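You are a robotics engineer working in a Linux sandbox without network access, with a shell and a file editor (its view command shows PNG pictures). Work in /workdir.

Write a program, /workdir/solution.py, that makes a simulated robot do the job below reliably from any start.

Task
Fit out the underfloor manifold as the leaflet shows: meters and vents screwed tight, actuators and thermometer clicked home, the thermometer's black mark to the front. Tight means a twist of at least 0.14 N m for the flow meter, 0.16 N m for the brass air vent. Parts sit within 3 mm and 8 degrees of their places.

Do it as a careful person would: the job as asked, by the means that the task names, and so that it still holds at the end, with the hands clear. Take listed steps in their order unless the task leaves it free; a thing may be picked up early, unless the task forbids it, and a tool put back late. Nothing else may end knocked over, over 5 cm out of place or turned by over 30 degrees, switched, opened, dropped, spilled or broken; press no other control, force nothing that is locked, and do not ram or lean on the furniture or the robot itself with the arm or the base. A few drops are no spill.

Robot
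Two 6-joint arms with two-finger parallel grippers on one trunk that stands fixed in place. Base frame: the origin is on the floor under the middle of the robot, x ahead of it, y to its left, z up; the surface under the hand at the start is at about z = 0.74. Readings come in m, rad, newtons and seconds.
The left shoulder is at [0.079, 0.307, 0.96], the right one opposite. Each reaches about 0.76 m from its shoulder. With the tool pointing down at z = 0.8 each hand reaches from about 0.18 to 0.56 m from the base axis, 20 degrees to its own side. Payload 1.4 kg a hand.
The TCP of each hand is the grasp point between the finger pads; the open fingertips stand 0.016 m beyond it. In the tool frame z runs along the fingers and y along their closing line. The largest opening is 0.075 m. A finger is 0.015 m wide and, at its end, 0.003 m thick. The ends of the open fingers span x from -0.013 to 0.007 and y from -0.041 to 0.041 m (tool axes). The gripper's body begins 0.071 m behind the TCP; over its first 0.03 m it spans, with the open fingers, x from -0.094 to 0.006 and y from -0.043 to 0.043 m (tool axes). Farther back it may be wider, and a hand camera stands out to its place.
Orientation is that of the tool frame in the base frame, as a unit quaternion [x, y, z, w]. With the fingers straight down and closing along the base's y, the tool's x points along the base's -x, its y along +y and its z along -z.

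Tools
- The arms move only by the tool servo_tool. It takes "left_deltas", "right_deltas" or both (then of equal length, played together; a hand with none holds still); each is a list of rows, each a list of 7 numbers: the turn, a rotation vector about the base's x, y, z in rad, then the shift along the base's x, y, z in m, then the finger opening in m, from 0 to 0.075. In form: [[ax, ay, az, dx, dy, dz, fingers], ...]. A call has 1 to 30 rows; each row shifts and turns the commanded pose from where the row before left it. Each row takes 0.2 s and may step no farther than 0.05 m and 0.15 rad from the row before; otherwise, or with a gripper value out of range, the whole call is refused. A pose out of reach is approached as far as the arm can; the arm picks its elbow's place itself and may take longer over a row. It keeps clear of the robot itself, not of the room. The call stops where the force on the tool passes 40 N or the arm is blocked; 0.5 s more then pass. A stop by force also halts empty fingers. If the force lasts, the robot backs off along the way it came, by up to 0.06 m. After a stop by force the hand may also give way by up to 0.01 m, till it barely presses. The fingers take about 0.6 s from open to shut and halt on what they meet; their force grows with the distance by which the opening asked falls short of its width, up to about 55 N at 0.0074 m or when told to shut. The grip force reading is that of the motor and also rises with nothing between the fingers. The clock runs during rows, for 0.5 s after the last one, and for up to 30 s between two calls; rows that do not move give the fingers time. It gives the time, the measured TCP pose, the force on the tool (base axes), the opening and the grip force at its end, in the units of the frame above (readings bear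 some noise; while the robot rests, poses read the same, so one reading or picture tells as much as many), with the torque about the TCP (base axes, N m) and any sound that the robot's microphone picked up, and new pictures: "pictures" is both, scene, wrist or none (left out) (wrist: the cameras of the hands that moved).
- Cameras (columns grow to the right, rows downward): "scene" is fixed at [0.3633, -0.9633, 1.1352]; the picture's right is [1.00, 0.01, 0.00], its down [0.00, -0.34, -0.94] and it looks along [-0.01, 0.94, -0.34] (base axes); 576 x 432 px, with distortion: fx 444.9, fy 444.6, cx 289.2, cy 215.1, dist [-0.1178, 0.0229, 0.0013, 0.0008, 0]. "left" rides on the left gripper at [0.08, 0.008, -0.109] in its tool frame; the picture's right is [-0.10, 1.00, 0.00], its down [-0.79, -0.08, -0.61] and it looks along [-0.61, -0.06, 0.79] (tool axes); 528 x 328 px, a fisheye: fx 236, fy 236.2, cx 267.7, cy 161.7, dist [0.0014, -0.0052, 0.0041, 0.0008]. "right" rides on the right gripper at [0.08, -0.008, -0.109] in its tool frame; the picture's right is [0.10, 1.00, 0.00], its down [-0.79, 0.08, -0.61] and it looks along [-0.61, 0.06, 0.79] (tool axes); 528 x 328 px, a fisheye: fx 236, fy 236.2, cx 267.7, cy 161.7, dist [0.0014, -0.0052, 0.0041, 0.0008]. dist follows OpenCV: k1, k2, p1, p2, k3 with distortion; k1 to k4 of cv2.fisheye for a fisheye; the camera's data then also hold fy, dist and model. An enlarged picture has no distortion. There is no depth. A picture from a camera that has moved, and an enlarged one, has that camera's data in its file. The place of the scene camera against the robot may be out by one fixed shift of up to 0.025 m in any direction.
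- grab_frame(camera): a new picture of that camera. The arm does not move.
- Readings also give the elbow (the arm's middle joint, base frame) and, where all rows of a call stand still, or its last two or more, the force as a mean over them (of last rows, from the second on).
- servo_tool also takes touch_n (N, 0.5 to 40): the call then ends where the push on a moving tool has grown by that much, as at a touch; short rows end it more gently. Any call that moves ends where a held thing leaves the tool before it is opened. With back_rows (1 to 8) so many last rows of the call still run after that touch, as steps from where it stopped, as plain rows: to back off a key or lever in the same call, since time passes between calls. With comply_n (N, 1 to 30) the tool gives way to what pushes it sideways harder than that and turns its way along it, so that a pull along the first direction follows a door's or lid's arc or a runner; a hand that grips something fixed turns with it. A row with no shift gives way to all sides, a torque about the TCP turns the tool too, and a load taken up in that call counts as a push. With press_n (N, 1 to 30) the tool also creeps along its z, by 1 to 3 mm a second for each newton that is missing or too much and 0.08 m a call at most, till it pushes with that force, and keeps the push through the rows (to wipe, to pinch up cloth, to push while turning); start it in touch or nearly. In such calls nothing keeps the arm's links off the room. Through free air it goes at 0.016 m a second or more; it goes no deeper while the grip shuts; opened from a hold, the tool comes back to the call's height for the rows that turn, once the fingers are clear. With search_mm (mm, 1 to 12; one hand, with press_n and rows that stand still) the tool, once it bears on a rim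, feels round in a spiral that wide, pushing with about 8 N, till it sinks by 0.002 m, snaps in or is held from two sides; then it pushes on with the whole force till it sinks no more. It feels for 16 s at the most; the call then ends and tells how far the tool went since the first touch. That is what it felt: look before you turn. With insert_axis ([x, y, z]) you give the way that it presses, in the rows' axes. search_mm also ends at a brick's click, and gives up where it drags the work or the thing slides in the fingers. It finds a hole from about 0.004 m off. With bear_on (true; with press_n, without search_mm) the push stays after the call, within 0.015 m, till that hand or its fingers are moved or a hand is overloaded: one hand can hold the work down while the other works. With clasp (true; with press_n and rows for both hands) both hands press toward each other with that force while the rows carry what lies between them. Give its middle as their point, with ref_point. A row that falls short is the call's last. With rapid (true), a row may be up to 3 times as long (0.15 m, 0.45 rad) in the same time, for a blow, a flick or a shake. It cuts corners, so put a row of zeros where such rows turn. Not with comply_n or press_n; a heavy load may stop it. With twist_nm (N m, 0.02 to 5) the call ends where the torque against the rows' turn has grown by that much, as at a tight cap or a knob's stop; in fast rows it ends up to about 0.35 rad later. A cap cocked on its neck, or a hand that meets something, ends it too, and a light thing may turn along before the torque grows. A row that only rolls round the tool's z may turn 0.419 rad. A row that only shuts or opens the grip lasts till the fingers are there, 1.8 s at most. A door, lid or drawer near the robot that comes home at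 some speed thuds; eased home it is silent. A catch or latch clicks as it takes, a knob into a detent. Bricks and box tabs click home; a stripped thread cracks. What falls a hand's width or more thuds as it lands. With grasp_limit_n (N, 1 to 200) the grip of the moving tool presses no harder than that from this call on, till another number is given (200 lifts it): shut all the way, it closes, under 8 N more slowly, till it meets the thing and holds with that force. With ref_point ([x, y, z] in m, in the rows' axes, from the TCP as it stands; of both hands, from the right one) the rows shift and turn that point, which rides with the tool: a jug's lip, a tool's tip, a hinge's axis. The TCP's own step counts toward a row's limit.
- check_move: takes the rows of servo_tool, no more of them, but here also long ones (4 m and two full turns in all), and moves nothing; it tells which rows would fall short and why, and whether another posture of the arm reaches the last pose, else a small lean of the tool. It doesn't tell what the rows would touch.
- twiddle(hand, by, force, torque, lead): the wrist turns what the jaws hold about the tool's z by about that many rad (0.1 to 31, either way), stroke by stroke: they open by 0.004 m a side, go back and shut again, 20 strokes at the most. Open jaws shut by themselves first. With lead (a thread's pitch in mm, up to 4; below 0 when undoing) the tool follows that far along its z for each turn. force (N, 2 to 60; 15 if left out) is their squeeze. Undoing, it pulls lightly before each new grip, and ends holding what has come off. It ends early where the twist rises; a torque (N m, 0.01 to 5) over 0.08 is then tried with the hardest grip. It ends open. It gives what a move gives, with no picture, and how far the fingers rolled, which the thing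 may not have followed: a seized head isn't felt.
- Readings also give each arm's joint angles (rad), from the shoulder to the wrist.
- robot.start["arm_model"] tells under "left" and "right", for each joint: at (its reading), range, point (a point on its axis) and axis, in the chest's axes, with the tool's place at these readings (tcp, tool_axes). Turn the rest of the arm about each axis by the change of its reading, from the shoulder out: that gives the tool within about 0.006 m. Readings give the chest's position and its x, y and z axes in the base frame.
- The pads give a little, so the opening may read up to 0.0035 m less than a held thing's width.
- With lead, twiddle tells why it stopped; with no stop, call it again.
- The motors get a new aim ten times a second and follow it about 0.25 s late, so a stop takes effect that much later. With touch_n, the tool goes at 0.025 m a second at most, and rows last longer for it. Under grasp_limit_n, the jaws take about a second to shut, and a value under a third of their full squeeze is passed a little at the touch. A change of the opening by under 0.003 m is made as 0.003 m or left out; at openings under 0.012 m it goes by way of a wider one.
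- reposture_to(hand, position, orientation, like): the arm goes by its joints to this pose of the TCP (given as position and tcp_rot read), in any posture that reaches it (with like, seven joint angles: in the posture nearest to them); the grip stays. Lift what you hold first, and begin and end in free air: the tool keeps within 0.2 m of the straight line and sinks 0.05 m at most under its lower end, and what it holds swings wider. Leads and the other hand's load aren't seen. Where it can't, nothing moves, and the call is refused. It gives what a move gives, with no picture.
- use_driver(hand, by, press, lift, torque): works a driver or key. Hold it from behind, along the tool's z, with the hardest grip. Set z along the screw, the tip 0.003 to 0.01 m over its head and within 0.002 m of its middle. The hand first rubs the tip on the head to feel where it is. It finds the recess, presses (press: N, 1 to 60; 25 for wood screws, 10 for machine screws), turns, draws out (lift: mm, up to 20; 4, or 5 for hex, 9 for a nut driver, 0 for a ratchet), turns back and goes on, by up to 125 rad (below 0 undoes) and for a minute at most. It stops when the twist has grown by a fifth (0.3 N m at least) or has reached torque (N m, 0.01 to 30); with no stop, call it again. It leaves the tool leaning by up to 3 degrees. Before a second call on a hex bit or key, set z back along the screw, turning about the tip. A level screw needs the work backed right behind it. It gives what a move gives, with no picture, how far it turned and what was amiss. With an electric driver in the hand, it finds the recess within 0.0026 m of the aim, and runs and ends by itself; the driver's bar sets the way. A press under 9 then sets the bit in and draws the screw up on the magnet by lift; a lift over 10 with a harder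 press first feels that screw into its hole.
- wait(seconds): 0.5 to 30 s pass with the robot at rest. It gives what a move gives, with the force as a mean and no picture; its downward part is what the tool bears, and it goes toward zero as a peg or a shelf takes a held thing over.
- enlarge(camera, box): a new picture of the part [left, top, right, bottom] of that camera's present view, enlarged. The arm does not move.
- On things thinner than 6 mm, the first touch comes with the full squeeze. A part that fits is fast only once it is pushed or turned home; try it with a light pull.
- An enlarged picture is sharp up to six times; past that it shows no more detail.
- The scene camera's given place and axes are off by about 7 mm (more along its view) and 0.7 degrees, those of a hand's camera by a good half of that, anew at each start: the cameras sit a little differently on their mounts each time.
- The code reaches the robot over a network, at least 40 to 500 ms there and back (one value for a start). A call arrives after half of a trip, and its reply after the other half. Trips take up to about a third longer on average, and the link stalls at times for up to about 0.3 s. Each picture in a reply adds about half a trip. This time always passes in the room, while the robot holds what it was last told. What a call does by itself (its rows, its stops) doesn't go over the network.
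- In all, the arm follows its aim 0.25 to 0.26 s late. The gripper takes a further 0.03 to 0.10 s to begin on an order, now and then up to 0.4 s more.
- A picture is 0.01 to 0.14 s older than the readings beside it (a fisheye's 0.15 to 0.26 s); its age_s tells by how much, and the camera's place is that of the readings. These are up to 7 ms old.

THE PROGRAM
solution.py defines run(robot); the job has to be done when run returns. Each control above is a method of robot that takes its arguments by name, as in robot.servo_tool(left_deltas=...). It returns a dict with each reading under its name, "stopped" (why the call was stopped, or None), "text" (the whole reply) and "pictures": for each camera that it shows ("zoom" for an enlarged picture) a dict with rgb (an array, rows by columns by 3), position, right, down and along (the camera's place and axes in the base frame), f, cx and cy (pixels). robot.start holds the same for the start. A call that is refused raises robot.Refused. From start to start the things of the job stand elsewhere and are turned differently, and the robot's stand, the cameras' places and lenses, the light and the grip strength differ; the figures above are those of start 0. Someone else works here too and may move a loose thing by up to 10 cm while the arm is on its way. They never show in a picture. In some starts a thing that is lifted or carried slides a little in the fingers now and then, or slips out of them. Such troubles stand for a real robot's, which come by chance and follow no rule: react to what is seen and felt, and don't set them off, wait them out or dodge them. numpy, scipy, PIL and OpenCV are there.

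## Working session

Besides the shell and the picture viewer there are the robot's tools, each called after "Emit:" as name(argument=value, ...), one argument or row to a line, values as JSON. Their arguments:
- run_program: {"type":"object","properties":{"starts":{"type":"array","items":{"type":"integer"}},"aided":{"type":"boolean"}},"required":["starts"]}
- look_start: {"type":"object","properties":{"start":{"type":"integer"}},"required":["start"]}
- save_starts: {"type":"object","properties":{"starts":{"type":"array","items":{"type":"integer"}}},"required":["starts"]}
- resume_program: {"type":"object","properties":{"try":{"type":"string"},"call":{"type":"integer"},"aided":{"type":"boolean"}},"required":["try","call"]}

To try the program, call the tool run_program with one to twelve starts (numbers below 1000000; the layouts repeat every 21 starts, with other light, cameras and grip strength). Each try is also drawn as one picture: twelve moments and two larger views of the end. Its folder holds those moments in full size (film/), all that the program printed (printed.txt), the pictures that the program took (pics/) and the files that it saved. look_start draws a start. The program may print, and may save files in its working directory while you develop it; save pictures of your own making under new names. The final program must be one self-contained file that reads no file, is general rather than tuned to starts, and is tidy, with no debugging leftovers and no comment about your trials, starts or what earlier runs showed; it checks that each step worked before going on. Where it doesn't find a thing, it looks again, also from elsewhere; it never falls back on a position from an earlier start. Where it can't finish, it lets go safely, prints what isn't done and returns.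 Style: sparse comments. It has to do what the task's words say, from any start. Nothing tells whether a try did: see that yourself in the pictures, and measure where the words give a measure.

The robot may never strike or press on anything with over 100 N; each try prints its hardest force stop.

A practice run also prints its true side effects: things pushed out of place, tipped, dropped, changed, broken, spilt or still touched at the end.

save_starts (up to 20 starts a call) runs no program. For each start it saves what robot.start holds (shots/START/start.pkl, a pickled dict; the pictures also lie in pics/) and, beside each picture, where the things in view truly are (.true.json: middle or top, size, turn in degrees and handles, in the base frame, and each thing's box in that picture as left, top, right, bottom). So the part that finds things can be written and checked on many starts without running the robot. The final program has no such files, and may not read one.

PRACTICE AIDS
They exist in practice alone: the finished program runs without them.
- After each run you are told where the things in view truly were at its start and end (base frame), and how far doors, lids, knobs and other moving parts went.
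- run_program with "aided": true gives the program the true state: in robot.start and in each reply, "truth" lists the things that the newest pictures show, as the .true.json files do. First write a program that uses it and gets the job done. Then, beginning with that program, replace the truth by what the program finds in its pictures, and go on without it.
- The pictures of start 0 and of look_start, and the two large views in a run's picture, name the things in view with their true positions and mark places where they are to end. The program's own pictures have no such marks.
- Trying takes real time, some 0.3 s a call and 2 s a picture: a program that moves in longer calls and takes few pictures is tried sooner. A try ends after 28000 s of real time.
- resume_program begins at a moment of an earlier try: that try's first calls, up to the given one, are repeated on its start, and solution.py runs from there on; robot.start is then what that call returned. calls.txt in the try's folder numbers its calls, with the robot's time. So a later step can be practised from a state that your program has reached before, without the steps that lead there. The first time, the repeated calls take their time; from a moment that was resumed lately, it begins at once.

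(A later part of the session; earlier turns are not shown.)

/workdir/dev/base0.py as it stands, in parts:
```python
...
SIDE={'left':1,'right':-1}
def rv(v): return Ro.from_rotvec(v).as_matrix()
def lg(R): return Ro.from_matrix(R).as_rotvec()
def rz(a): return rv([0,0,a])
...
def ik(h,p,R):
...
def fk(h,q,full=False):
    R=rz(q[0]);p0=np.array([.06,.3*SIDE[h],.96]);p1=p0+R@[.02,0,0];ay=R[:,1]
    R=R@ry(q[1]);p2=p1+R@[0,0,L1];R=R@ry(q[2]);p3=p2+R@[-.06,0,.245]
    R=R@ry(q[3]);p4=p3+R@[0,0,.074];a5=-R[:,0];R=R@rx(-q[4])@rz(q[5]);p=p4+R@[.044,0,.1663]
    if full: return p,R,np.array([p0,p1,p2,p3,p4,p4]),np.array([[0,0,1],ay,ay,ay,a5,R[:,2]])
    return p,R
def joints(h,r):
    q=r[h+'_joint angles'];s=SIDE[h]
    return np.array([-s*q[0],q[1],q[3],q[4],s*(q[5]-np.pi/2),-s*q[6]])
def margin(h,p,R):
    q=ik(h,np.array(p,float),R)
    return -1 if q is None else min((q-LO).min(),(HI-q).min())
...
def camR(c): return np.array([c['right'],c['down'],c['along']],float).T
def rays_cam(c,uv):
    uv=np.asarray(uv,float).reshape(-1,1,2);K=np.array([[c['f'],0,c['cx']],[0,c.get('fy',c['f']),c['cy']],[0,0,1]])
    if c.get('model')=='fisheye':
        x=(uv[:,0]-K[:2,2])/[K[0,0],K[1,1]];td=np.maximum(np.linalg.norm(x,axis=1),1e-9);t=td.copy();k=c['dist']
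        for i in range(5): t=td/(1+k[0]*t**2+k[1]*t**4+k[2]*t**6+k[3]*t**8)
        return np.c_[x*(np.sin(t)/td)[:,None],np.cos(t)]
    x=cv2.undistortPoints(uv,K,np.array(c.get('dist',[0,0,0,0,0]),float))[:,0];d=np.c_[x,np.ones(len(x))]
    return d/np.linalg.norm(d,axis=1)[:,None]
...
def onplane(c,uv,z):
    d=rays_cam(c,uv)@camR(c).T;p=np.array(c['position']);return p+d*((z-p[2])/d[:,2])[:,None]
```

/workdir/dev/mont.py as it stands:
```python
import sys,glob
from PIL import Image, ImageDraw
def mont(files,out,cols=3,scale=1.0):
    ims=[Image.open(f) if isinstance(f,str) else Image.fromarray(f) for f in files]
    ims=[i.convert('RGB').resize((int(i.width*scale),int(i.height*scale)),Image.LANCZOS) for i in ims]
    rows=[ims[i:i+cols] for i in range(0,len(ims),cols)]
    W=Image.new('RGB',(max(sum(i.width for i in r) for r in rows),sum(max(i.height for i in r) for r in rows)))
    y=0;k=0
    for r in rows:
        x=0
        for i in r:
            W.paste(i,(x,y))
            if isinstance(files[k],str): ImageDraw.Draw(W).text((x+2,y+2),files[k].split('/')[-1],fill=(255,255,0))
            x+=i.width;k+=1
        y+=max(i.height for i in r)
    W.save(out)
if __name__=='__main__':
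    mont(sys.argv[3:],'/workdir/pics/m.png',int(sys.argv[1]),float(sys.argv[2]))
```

View /workdir/pics/m.png

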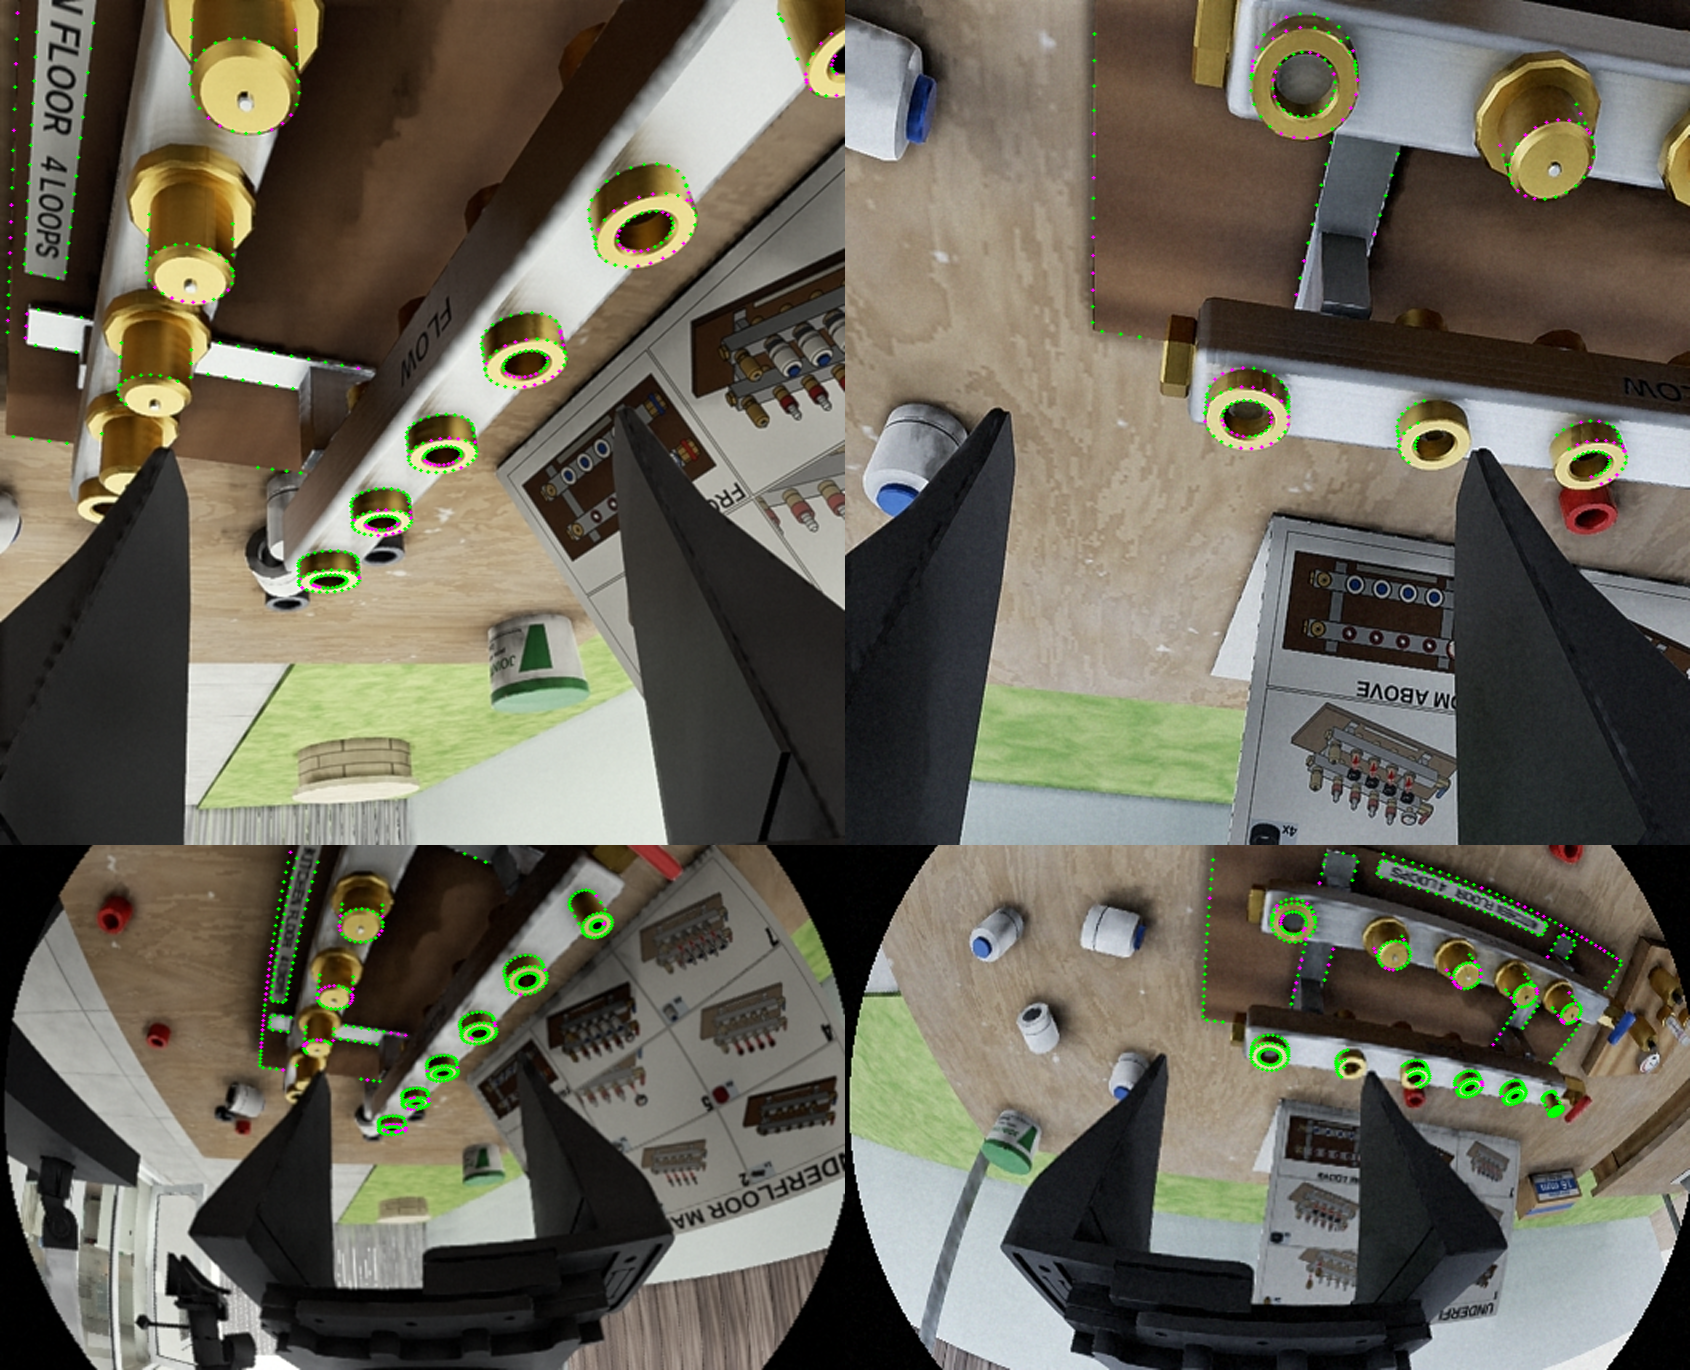

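```bash
cd /workdir; cat > dev/t.py <<'E'
exec(open('dev/trk.py').read())
V,d=pickle.load(open('dev/V2.pkl','rb'))
def cols(v,kinds):
    p,R,P,A=fk(v['h'],v['q'],True);e=v['cs'][0]['position'];C=[]
    tw=lambda a,o:np.r_[a,np.cross(a,e-o)]
    if 'joint' in kinds: C+=[tw(A[i],P[i]) for i in range(6)]
    if 'mount' in kinds: C+=[tw(R[:,i],e) for i in range(3)]+[np.r_[0,0,0,R[:,i]] for i in range(3)]
    if 'base' in kinds: C+=[tw(a,P[0]) for a in np.eye(3)]+[np.r_[0,0,0,a] for a in np.eye(3)]
    if 'yaw' in kinds: C+=[tw(np.array([0,0,1.]),v['M'])]
    if 'sag' in kinds:
        ms=[((P[1]+P[2])/2,1.5),((P[2]+P[3])/2,1.),(P[4],.8),(P[4]+.08*R[:,2],.7)]
        for j in(1,2,3): C.append(tw(A[j],P[j])*sum(np.cross(x-P[j],[0,0,-9.8*m])@A[j] for x,m in ms[j-1:]))
    if 'scale' in kinds: C+=[tw(A[i],P[i])*v['q'][i] for i in range(6)]
    if 'link' in kinds:
        C+=[np.r_[0,0,0,(P[i+1]-P[i])/np.linalg.norm(P[i+1]-P[i])] for i in range(4)]
    return np.array(C).T
W=np.array([.2]*3+[1]*3)
for kinds in ['joint mount yaw','joint mount yaw sag','mount base','joint mount base','joint mount base sag','joint mount yaw scale','joint mount yaw sag link']:
  print(kinds)
  for run in ['006_start8','006_start17']:
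    for h in SIDE:
        vs=[v for v in V if v['run']==run and v['h']==h]
        y=np.array([np.r_[v['Rm']@lg(v['R1']@v['R'].T),v['Rm']@(v['e1']-v['eye'])] for v in vs]);A=np.array([cols(v,kinds) for v in vs])
        Aw=(A*W[:,None]).reshape(-1,A.shape[2]);x=np.linalg.solve(Aw.T@Aw+np.eye(A.shape[2])*(.0005/.03)**2,Aw.T@(y*W).ravel());r=y-A@x
        print(' ',run[4:],h,len(vs),np.round(r.std(0)*[57.3,57.3,57.3,1e3,1e3,1e3],2),np.round(x*1e3).astype(int) if 'scale' not in kinds and 'base' not in kinds else '')
for v in V[:12]:
    p,R=v['tool'];e=v['cs'][0]['position'];w=v['Rm']@lg(v['R1']@v['R'].T);dp=v['Rm']@(v['e1']-v['eye'])+np.cross(w,p-e)
    print(np.round(v['q'],2),np.round(w*57.3,1),np.round(dp*1e3,1))
E
time python3 dev/t.py
```

```text
joint mount yaw
  start8 left 15 [0.19 0.11 0.24 0.74 0.66 0.8 ] [-14  -4  39 -40  25  21   2   5  21  -3   7  -3   7]
  start8 right 14 [0.09 0.12 0.22 0.67 1.66 1.06] [  1  32 -12  23 -34  -3  -3   2   0  -1  -2  -7   4]
  start17 left 16 [0.19 0.14 0.21 0.83 0.98 1.12] [-16 -22  57 -64  11  40  -4   7  35  -2  -1  -7  16]
  start17 right 15 [0.2  0.11 0.18 0.5  0.71 0.94] [ 14 -12  35 -43 -27  -7  -1  -5  -7  -3   0   6   0]
joint mount yaw sag
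  start8 left 15 [0.19 0.07 0.24 0.7  0.64 0.8 ] [-14 -11  23 -42  25  21   1   5  21  -3   7  -2   7   1   3   5]
  start8 right 14 [0.13 0.09 0.22 0.71 1.59 0.76] [  0  55 -45  24 -34  -3  -3   2  -1  -1  -2  -7   3  -2   5   7]
  start17 left 16 [0.15 0.15 0.21 0.91 0.98 0.82] [-16 -38  31 -64  11  40  -5   8  35  -2  -1  -6  16   2   5   0]
  start17 right 15 [0.17 0.15 0.18 0.41 0.7  0.67] [ 14 -28   0 -41 -27  -6  -1  -5  -7  -3   0   7   1   2   6   4]
mount base
  start8 left 15 [0.19 0.19 0.29 0.88 0.92 1.26] 
  start8 right 14 [0.15 0.36 0.22 0.53 1.84 1.99] 
  start17 left 16 [0.25 0.18 0.25 1.24 1.16 1.13] 
  start17 right 15 [0.2  0.15 0.19 0.7  0.74 0.7 ] 
joint mount base
  start8 left 15 [0.14 0.12 0.25 0.7  0.63 0.66] 
  start8 right 14 [0.09 0.12 0.2  0.56 0.88 0.5 ] 
  start17 left 16 [0.12 0.15 0.23 0.61 0.74 0.55] 
  start17 right 15 [0.13 0.12 0.17 0.38 0.72 0.55] 
joint mount base sag
  start8 left 15 [0.15 0.08 0.25 0.68 0.61 0.65] 
  start8 right 14 [0.09 0.11 0.2  0.55 0.91 0.5 ] 
  start17 left 16 [0.11 0.13 0.22 0.61 0.7  0.58] 
  start17 right 15 [0.13 0.12 0.17 0.36 0.67 0.47] 
joint mount yaw scale
  start8 left 15 [0.19 0.09 0.22 0.7  0.6  0.82] 
  start8 right 14 [0.08 0.1  0.27 0.61 1.08 0.75] 
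  start17 left 16 [0.15 0.15 0.24 0.61 0.76 0.88] 
  start17 right 15 [0.17 0.11 0.14 0.43 0.64 0.7 ] 
joint mount yaw sag link
  start8 left 15 [0.19 0.08 0.24 0.68 0.65 0.73] [-14 -16   1 -37  25  21   1   5  21  -3   7  -3   7   1   6   2  -5   0   5   2]
  start8 right 14 [0.11 0.08 0.22 0.67 1.6  0.65] [  0   8 -14  29 -34  -4  -3   2  -2  -1  -2  -7   2   0   3   8  12  -6  -3   1]
  start17 left 16 [0.16 0.14 0.21 0.62 0.87 0.71] [-17 -18 -22 -53  11  41  -5   9  33  -4  -1 -11  15   1  10  -5  -8   0   3   5]
  start17 right 15 [0.16 0.13 0.18 0.33 0.66 0.65] [ 13 -11 -30 -34 -27  -8  -2  -4  -7  -4   0   4  -1   1   8  -1  -4  -1   1   2]
[-0.08  0.7   1.09  1.28  0.08 -1.03] [ 1.  -0.2 -2.9] [-4.   1.7 -5. ]
[-0.26  0.7   1.08  1.02 -0.38  0.82] [ 2.  -1.5 -1.7] [ 5.1 -0.1 -4.9]
[-0.13  0.56  1.21  1.02 -0.25  0.59] [ 1.8 -0.9 -2.1] [ 4.4  1.9 -5.3]
[-0.32  0.62  1.04  1.2  -0.32  0.85] [ 1.9 -1.5 -2.1] [ 5.2 -2.6 -4.7]
[-0.2   0.34  1.41  1.26  0.15 -0.88] [ 1.2 -0.4 -2.8] [-3.4  3.3 -5. ]
[-0.67  0.67  1.01  1.11  0.21 -0.53] [ 1.8 -0.9 -1.9] [ 0.2  1.7 -5. ]
[-0.62  0.52  1.27  1.    0.35 -0.73] [ 2.2 -0.5 -2.3] [-0.9  2.8 -5.2]
[-0.44  0.43  1.28  1.15 -0.04  0.17] [ 1.8 -1.1 -2.2] [ 3.5  1.  -4.1]
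[-0.41  0.19  1.61  1.02  0.33 -0.8 ] [ 1.8 -0.3 -2.6] [-2.4  3.6 -4.1]
[-0.26  0.43  1.53  1.1  -0.04  0.3 ] [ 1.3 -0.7 -2.7] [ 3.6  1.8 -5.9]
[-0.56  0.78  0.81  1.2  -0.1   0.28] [ 2.  -1.2 -2.3] [ 6.2 -1.1 -5. ]
[-0.4   0.72  0.84  1.18  0.12 -0.3 ] [ 1.8 -0.5 -2.4] [ 2.3  2.2 -4.4]
real	0m1.353s
user	0m1.005s
sys	0m0.536s
```

```bash
cd /workdir
cat > dev/t.py <<'E'
exec(open('dev/trk.py').read())
L=pickle.load(open('runs/006_start8/log.pkl','rb'))
G=[r for t,k,r in L if t in('grip','held')]
def bp(r,uv,off,ax,val,ref=None,frame=None):
    c=r['pictures']['zoom'];p=np.array(r['left_position']);R=Ro.from_quat(r['left_tcp_rot']).as_matrix() if frame is None else frame
    if frame is None: R=rv(np.radians([1.2,-.4,-2.3]))@R
    o=(c['position']-p)@R;d=rays_cam(c,np.array(uv)-off)@camR(c).T@R
    X=(o+d*((val-o[ax])/d[:,ax])[:,None])*1e3
    if ref is not None: X+=ref-X[0]
    print(np.round(X,1).tolist())
print('side');bp(G[1],[(914,408),(854,402),(700,255),(640,200),(580,155),(920,95),(928,35)],(576,0),1,.04,[6,40,16])
bp(G[0],[(302,343),(279,341),(200,265),(160,235),(100,222),(98,205)],(0,0),1,.04,[6,40,16])
bp(G[0],[(302,343)],(0,0),1,.04)
bp(G[0],[(444,74),(475,44),(506,73),(475,104),(270,57),(270,75),(160,60),(122,90),(122,140)],(0,0),1,.005)
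print('back');bp(G[6],[(250,1150),(240,1147),(205,1058),(165,990),(125,945),(65,930),(60,880),(362,1158),(372,1157),(410,1062),(440,1005),(478,958),(512,940)],(0,870),0,.0,[0,12,16])
bp(G[2],[(1378,311),(1515,321),(1297,260),(1297,225),(1585,275),(1573,172),(1386,100),(1508,100),(1240,40)],(1152,0),0,-.04)
def prof(r,pts,off):
    c=r['pictures']['zoom'];p=np.array(r['left_position']);a=p-c['position'];bp(r,pts,off,0,0,[0,0,0],rz(np.arctan2(a[1],a[0])))
print('meter');prof(G[6],[(305,1218),(282,1212),(330,1214),(254,1188),(358,1192),(256,1120),(360,1124),(283,950),(347,952),(296,931),(337,932)],(0,870))
print('vent');prof(G[7],[(873,1229),(842,1222),(906,1224),(829,1205),(922,1207),(812,1157),(944,1162),(816,1015),(952,1020),(862,1006),(909,1008),(862,971),(909,972)],(576,870))
print('th');prof(G[8],[(1440,1232),(1427,1215),(1453,1215),(1357,1147),(1535,1152),(1358,1093),(1537,1098)],(1152,870))
sc=pickle.load(open('shots/4/start.pkl','rb'))['pictures']['scene'];s0=pickle.load(open('shots/0/start.pkl','rb'))['pictures']['scene']
for z in(.82,.85,.88): print(z,onplane(sc,[(117,358),(462,320)],z).round(3).tolist(),onplane(s0,[(160,280),(236,148),(0,264)],z).round(3).tolist())
import json
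c=json.load(open('runs/003_start4/pics/010_zoom.json'));c2=json.load(open('runs/003_start4/pics/011_zoom.json'))
R=rz(np.radians(-87));o=onplane(c,[(786-576,548-435)],.777)
print('rack',(onplane(c,[(654-576,495-435),(1020-576,447-435)],.76)-o)@R*1e3,(onplane(c2,[(1628-1152,744-435)],.76)-o)@R*1e3)
A=[]
for i in range(20):
    T={}
    for c in ['scene','left','right']:
        for t in json.load(open(f'shots/{i}/pics/000_{c}.true.json'))['things']: T[(t['name'],tuple(t['centre']))]=t
    th=[t for t in T.values() if 'therm' in t['name']][0]
    P=np.array([t['centre'] for t in T.values() if t['name'] in('flow meter','brass air vent')]);P=(P-th['centre'])@rz(np.radians(th['yaw']))*1e3
    if len(P)==6: A.append(P[np.argsort(np.round(P[:,0]/28)*1000+P[:,1])])
print(np.mean(A,0),np.std(A,0).max())
E
python3 dev/t.py
```

```text
side
[[6.0, 40.0, 16.0], [-5.4, 40.0, 15.7], [-35.5, 40.0, -12.5], [-47.1, 40.0, -22.9], [-58.6, 40.0, -31.3], [4.9, 40.0, -46.8], [5.9, 40.0, -58.4]]
[[6.0, 40.0, 16.0], [-5.2, 40.0, 15.8], [-44.6, 40.0, -21.4], [-64.3, 40.0, -35.7], [-94.2, 40.0, -40.7], [-94.9, 40.0, -49.3]]
[[8.3, 40.0, 4.2]]
[[71.3, 5.0, -124.9], [84.6, 5.0, -139.7], [100.0, 5.0, -126.2], [87.0, 5.0, -110.7], [-12.9, 5.0, -131.1], [-12.7, 5.0, -122.1], [-68.5, 5.0, -128.2], [-88.6, 5.0, -112.3], [-89.1, 5.0, -85.8]]
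back
[[0.0, 12.0, 16.0], [0.0, 9.9, 15.5], [0.0, 2.0, -3.6], [0.0, -6.8, -17.7], [0.0, -15.4, -26.9], [0.0, -28.1, -29.5], [0.0, -29.2, -40.0], [0.0, 35.5, 16.1], [0.0, 37.6, 15.7], [0.0, 44.4, -5.3], [0.0, 49.8, -17.7], [0.0, 56.8, -27.9], [0.0, 63.3, -32.0]]
[[-40.0, -27.2, -12.8], [-40.0, 38.9, -13.0], [-40.0, -67.7, -36.8], [-40.0, -67.3, -55.1], [-40.0, 69.6, -38.8], [-40.0, 61.0, -88.0], [-40.0, -24.3, -118.2], [-40.0, 30.7, -120.0], [-40.0, -92.9, -144.3]]
meter
[[0.0, 0.0, 0.0], [0.0, 4.9, 1.2], [0.0, -5.3, 1.1], [0.0, 10.9, 6.4], [0.0, -11.0, 6.3], [0.0, 10.7, 21.7], [0.0, -10.9, 21.5], [0.0, 5.8, 58.5], [0.0, -7.2, 58.4], [0.0, 3.3, 62.6], [0.0, -5.0, 62.6]]
vent
[[0.0, 0.0, 0.0], [0.0, 6.6, 1.4], [0.0, -6.9, 1.4], [0.0, 9.4, 5.1], [0.0, -10.1, 5.3], [0.0, 13.1, 15.8], [0.0, -14.4, 15.5], [0.0, 12.7, 46.7], [0.0, -15.0, 46.3], [0.0, 3.3, 48.9], [0.0, -6.2, 48.7], [0.0, 3.5, 56.3], [0.0, -6.0, 56.3]]
th
[[0.0, 0.0, 0.0], [0.0, 2.9, 3.8], [0.0, -2.7, 4.0], [0.0, 18.0, 18.9], [0.0, -19.6, 18.8], [0.0, 17.9, 31.0], [0.0, -19.6, 30.8]]
0.82 [[0.168, 0.443, 0.82], [0.177, -0.379, 0.82]] [[0.162, -0.378, 0.82], [0.151, 0.631, 0.82], [-0.128, -0.333, 0.82]]
0.85 [[0.17, 0.431, 0.85], [0.178, -0.367, 0.85]] [[0.181, -0.433, 0.85], [0.172, 0.48, 0.85], [-0.081, -0.393, 0.85]]
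0.88 [[0.171, 0.419, 0.88], [0.179, -0.355, 0.88]] [[0.201, -0.489, 0.88], [0.192, 0.328, 0.88], [-0.034, -0.453, 0.88]]
rack [[-65.3926  40.3534 -17.    ]
 [104.3331  38.4124 -17.    ]] [[ 102.5395 -170.9593  -17.    ]]
[[ -35.0475 -140.0426   26.    ]
 [ -34.9727  -80.0434   26.    ]
 [  20.0202 -139.9036   26.    ]
 [  19.9764  -80.0265   26.    ]
 [  78.0954 -134.8609   23.    ]
 [  78.0423  -65.0065   23.    ]] 0.8601870216022517
```

```bash
cd /workdir; cat > dev/t.py <<'E'
exec(open('dev/trk.py').read())
for run in ['005_start0','006_start8','006_start17']:
    L=pickle.load(open(f'runs/{run}/log.pkl','rb'));s=L[0][2]
    cmd={h:[np.array(s[h+'_position']),Ro.from_quat(s[h+'_tcp_rot']).as_matrix()] for h in SIDE};D=[];Tq=[]
    for t,k,r in L[1:]:
        for h in SIDE:
            if h+'_deltas' in k:
                for row in k[h+'_deltas']: cmd[h]=[cmd[h][0]+row[3:6],rv(row[:3])@cmd[h][1]]
                q=joints(h,r);qc=ik(h,*cmd[h])
                if qc is None or margin(h,*cmd[h])<0.03: continue
                p,R,P,A=fk(h,q,True);J=np.c_[np.cross(A,p-P),A];D.append(qc-q);Tq.append(-J@np.r_[r[h+'_contact_force'],r[h+'_torque']])
                if run[:3]=='005': print(q.round(2),D[-1].round(3),Tq[-1].round(2))
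    D=np.array(D);Tq=np.array(Tq);ok=np.abs(D[:,1])<.02;D=D[ok];Tq=Tq[ok]
    print(run,(D*Tq).sum(0)/(D*D).sum(0),D.std(0),Tq.std(0),[round(np.corrcoef(D[:,i],Tq[:,i])[0,1],2) for i in range(6)])
L=pickle.load(open(f'runs/005_start0/log.pkl','rb'))
for t,k,r in L[9:12]+L[-1:]: print(joints('left',r))
import json
c=json.load(open('runs/004_start0/pics/003_left.json'));r=pickle.load(open(f'runs/004_start0/log.pkl','rb'))[3][2]
p=np.array(r['left_position']);R=Ro.from_quat(r['left_tcp_rot']).as_matrix()
def bp(c,uv,ax,val):
    o=(c['position']-p)@R;d=rays_cam(c,np.array(uv))@camR(c).T@R;print(np.round((o+d*((val-o[ax])/d[:,ax])[:,None])*1e3,1).tolist())
bp(c,[(204,137),(180,160),(132,212),(115,245),(338,125),(362,148),(420,198),(447,242)],0,.006)
c=json.load(open('runs/004_start0/pics/050_zoom.json'))
bp(c,np.array([(752,978),(743,980),(712,1055),(660,1125),(615,1183),(848,970),(858,969),(895,1040),(960,1105),(1040,1183)])-(528,656),0,.006)
E
python3 dev/t.py
```

```text
[-0.46  0.61  1.2   1.33 -0.   -0.02] [ 0.     0.007 -0.016  0.018  0.002 -0.005] [ 0.21 -0.47 -1.1  -0.83  0.07 -0.  ]
[-0.5   0.83  0.97  1.35 -0.    1.06] [-0.003 -0.     0.004 -0.007  0.002  0.013] [-0.07 -0.27 -0.92 -0.91  0.    0.17]
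[-0.47  1.03  0.94  1.16  0.    1.1 ] [ 0.009  0.074 -0.131  0.063 -0.     0.012] [ 0.05  0.58  0.07 -0.28 -0.07  0.06]
[-0.47  1.01  1.01  1.09  0.    1.1 ] [ 0.005  0.043 -0.09   0.078 -0.     0.004] [-0.64  0.7   1.53  1.25 -0.14 -0.13]
[-0.48  0.96  1.1   1.    0.02  1.09] [ 0.002  0.042 -0.085  0.118 -0.019  0.004] [-0.76  1.31  2.37  1.7  -0.16 -0.05]
[-0.48  0.92  1.17  0.93  0.03  1.08] [-0.002  0.037 -0.072  0.149 -0.033  0.004] [-1.7   1.15  2.91  2.24 -0.36 -0.09]
[-0.5   0.88  1.24  0.89  0.04  1.07] [ 0.002  0.036 -0.063  0.153 -0.038  0.006] [-2.25  1.62  3.15  2.15 -0.6  -0.07]
[-0.51  0.84  1.3   0.85  0.04  1.06] [ 0.003  0.035 -0.055  0.165 -0.04   0.005] [-1.94  2.38  3.9   2.42 -0.51 -0.08]
[-0.52  0.8   1.38  0.8   0.04  1.05] [ 0.004  0.036 -0.059  0.179 -0.042  0.004] [-1.83  2.07  3.82  2.46 -0.53 -0.15]
[-0.53  0.78  1.43  0.78  0.04  1.04] [ 0.004  0.03  -0.052  0.176 -0.043  0.002] [-1.84  1.28  3.17  2.19 -0.52 -0.1 ]
[-0.54  0.74  1.49  0.76  0.04  1.03] [ 0.005  0.029 -0.049  0.171 -0.043  0.001] [-1.86  1.32  3.38  2.32 -0.57 -0.13]
[-0.56  0.71  1.54  0.74  0.04  1.02] [ 0.005  0.029 -0.049  0.167 -0.042  0.001] [-1.48  1.1   3.11  2.14 -0.41 -0.11]
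[-0.57  0.68  1.6   0.71  0.05  1.01] [ 0.006  0.028 -0.047  0.168 -0.045  0.001] [-2.15  1.8   4.06  2.54 -0.7  -0.19]
[-0.58  0.66  1.64  0.7   0.05  0.99] [ 0.007  0.027 -0.042  0.159 -0.047  0.004] [-2.04  0.85  3.15  2.2  -0.66 -0.12]
[-0.6   0.63  1.69  0.67  0.05  0.98] [ 0.006  0.026 -0.044  0.167 -0.047  0.004] [-1.74  1.51  3.74  2.3  -0.55 -0.12]
[-0.6   0.63  1.69  0.67  0.05  0.98] [ 0.006  0.026 -0.044  0.167 -0.047  0.004] [-1.39  1.68  4.13  2.56 -0.45 -0.13]
[-0.57  0.68  1.6   0.78  0.01  0.98] [ 0.011  0.035 -0.056  0.098 -0.012  0.024] [-0.43  0.23  0.51  0.29 -0.17  0.1 ]
[-0.57  0.57  1.38  1.19  0.01  0.99] [ 0.011  0.029 -0.061  0.034 -0.005  0.02 ] [ 0.03 -0.26 -0.14  0.06  0.04  0.  ]
005_start0 [ 26.2976 -65.3643  52.3664 -22.3305  18.3474  11.2101] [0.0016 0.0036 0.0098 0.0126 0.     0.0091] [0.1375 0.0985 0.0897 0.0384 0.0328 0.0853] [np.float64(1.0), np.float64(-1.0), np.float64(1.0), np.float64(1.0), np.float64(1.0), np.float64(1.0)]
006_start8 [ 4.9801 -2.1027 -0.1648 -6.8471  2.5138  2.3307] [0.0025 0.0085 0.0146 0.0107 0.0071 0.01  ] [0.2396 0.4419 0.6912 0.5574 0.0924 0.0743] [np.float64(0.03), np.float64(-0.04), np.float64(0.03), np.float64(-0.05), np.float64(0.19), np.float64(0.33)]
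006_start17 [  4.1801 -15.9649   2.2536 -14.8659  -1.5523   3.379 ] [0.0034 0.0079 0.0116 0.0108 0.0087 0.0103] [0.2085 0.3509 0.7168 0.5599 0.0828 0.0735] [np.float64(0.11), np.float64(-0.52), np.float64(0.14), np.float64(-0.25), np.float64(-0.18), np.float64(0.46)]
[-0.497   0.831   0.967   1.347  -0.0018  1.058 ]
[-0.464   1.058   0.552   1.511   0.0002  1.096 ]
[-0.466   1.035   0.941   1.159   0.0002  1.101 ]
[-0.574   0.571   1.382   1.187   0.0052  0.988 ]
[[6.0, -41.9, 18.3], [6.0, -51.8, -5.1], [6.0, -67.2, -44.9], [6.0, -68.5, -64.9], [6.0, 44.7, 19.2], [6.0, 52.0, -7.6], [6.0, 68.3, -48.6], [6.0, 70.1, -73.5]]
[[6.0, -10.2, 22.0], [6.0, -12.3, 21.4], [6.0, -16.8, -8.2], [6.0, -24.0, -28.1], [6.0, -29.1, -41.2], [6.0, 12.7, 21.9], [6.0, 15.1, 22.0], [6.0, 19.8, -7.9], [6.0, 28.2, -28.4], [6.0, 35.9, -46.8]]
```

```bash
cd /workdir; cat > dev/t.py <<'E'
exec(open('dev/trk.py').read())
V,d=pickle.load(open('dev/V2.pkl','rb'))
for run in ['006_start8','006_start17']:
    L=pickle.load(open(f'runs/{run}/log.pkl','rb'))
    for t,k,r in L:
        if t=='cal':
            h='left' if 'left_deltas' in k else 'right';row=np.array(k[h+'_deltas'][0]);q=joints(h,r)
            for v in V:
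                if v['run']==run and v['h']==h and np.allclose(v['q'],q):
                    p,R,P,A=fk(h,q,True);J=np.c_[np.cross(A,p-P),A];v['dq']=np.linalg.solve(J.T,np.r_[row[3:6],row[:3]]);v['tau']=-J@np.r_[v['F'],v['T']]
def cols(v,kinds):
    p,R,P,A=fk(v['h'],v['q'],True);e=v['cs'][0]['position'];C=[]
    tw=lambda a,o:np.r_[a,np.cross(a,e-o)]
    C+=[tw(A[i],P[i])*.035 for i in range(6)]
    C+=[tw(R[:,i],e)*.005 for i in range(3)]+[np.r_[0,0,0,R[:,i]]*.003 for i in range(3)]
    C+=[tw(a,P[0])*.003 for a in np.eye(3)]+[np.r_[0,0,0,a]*.002 for a in np.eye(3)]
    C+=[tw(np.array([0,0,1.]),v['M'])*.005]
    ms=[((P[1]+P[2])/2,1.5),((P[2]+P[3])/2,1.),(P[4],.8),(P[4]+.08*R[:,2],.7)]
    for j in(1,2,3,4): C.append(.005*tw(A[j],P[j])*sum(np.cross(x-P[j],[0,0,-9.8*m])@A[j] for x,m in ms[j-1:]))
    if 'dq' in kinds: C+=[tw(A[i],P[i])*np.tanh(v['dq'][i]/.004)*.005 for i in range(6)]
    if 'tau' in kinds: C+=[tw(A[i],P[i])*v['tau'][i]*[.005,.005,.005,.005,.05,.05][i] for i in range(6)]
    return np.array(C).T
W=np.array([.2]*3+[1]*3)
for kinds in ['','dq','tau']:
  print(kinds)
  for run in ['006_start8','006_start17']:
    for h in SIDE:
        vs=[v for v in V if v['run']==run and v['h']==h]
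        y=np.array([np.r_[v['Rm']@lg(v['R1']@v['R'].T),v['Rm']@(v['e1']-v['eye'])] for v in vs]);A=np.array([cols(v,kinds) for v in vs])
        Aw=(A*W[:,None]).reshape(-1,A.shape[2]);x=np.linalg.solve(Aw.T@Aw+np.eye(A.shape[2])*(.0004)**2,Aw.T@(y*W).ravel());r=y-A@x
        rq=np.array([np.linalg.solve(a[:,:6]/.035,ri) for a,ri in zip(A,r)])
        print(' ',run[4:],h,np.round(r.std(0)*[57.3,57.3,57.3,1e3,1e3,1e3],2),(rq.std(0)*1e3).round(1),np.round(x[12:],1).tolist())
E
time python3 dev/t.py
```

```text
  start8 left [0.15 0.08 0.24 0.68 0.62 0.68] [1.7 4.1 7.  4.8 3.1 4.1] [0.1, -3.0, -0.0, -0.4, -0.5, -0.4, 0.8, 0.1, 0.0, 1.1, 1.8]
  start8 right [0.09 0.07 0.2  0.46 1.07 0.5 ] [2.3 4.6 9.7 5.2 1.9 2.7] [-2.5, -0.3, 0.0, 3.6, 1.6, -4.2, 1.2, -0.2, 0.4, 1.1, 2.2]
  start17 left [0.11 0.13 0.21 0.6  0.7  0.6 ] [2.3 4.4 7.6 5.5 2.6 3.1] [-0.3, -3.0, -0.0, -2.5, -0.2, 0.3, 2.0, 0.1, 0.6, 0.3, 1.7]
  start17 right [0.13 0.12 0.17 0.33 0.67 0.49] [1.9 2.7 4.4 3.9 2.3 2.4] [-1.1, -2.7, 0.0, -0.1, -0.2, -2.1, 0.2, 0.2, 0.7, 0.2, 1.9]
dq
  start8 left [0.08 0.08 0.15 0.57 0.58 0.25] [1.7 3.6 6.4 4.2 1.7 2.6] [0.6, -2.4, -0.0, 0.1, -0.7, -0.1, 0.8, 0.3, 0.3, 0.9, 0.3, 0.1, -0.5, -0.2, 0.1, -0.6, -0.7]
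  start8 right [0.06 0.09 0.13 0.38 0.9  0.41] [1.9 4.2 8.7 4.8 1.2 2.5] [-1.8, -1.2, 0.0, 2.9, 1.1, -2.5, 1.3, -0.1, 0.6, 1.0, 0.4, -0.4, -0.2, 0.0, 0.2, -0.6, -0.4]
  start17 left [0.07 0.13 0.14 0.58 0.52 0.41] [1.7 4.2 7.4 5.4 2.  2.2] [0.3, -2.8, -0.0, -2.6, -0.1, 0.7, 1.9, 0.2, 0.5, 0.5, 0.3, -0.3, -0.3, -0.1, -0.0, -0.4, -0.4]
  start17 right [0.09 0.11 0.12 0.24 0.48 0.37] [1.5 2.3 4.  3.5 1.7 1.6] [-1.2, -2.9, 0.0, -0.7, -0.6, -1.5, 0.1, 0.2, 0.4, 0.4, 0.7, -0.3, -0.2, 0.1, -0.0, -0.4, -0.4]
tau
  start8 left [0.14 0.07 0.24 0.69 0.57 0.35] [1.8 3.9 6.9 4.4 3.1 4.1] [-0.3, -2.4, -0.0, -0.6, -0.5, -0.2, 0.9, 0.3, 0.8, 0.4, 1.7, 0.4, 0.2, 0.6, -0.7, -0.2, 0.0]
  start8 right [0.08 0.06 0.19 0.52 1.01 0.42] [2.2 4.5 9.2 4.8 1.7 2.8] [-2.0, 0.1, 0.0, 3.5, 1.6, -4.2, 1.1, -0.1, 0.4, 1.0, 2.1, -0.4, -0.2, 0.4, -0.3, -0.2, 0.0]
  start17 left [0.1  0.13 0.2  0.59 0.71 0.42] [2.3 4.3 7.3 5.2 2.6 3. ] [-0.4, -2.5, -0.0, -2.6, -0.2, 0.7, 2.0, 0.3, 0.9, 0.3, 1.0, 0.3, 0.4, 0.2, -0.4, 0.4, -0.1]
  start17 right [0.12 0.1  0.17 0.22 0.51 0.47] [1.5 2.2 4.4 3.5 2.2 2.4] [-1.2, -2.7, 0.0, -0.4, -0.3, -1.9, 0.1, 0.2, 0.7, 0.2, 1.6, -1.0, 0.3, 0.1, 0.2, -0.1, -0.5]
real	0m1.783s
user	0m1.043s
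sys	0m0.682s
```

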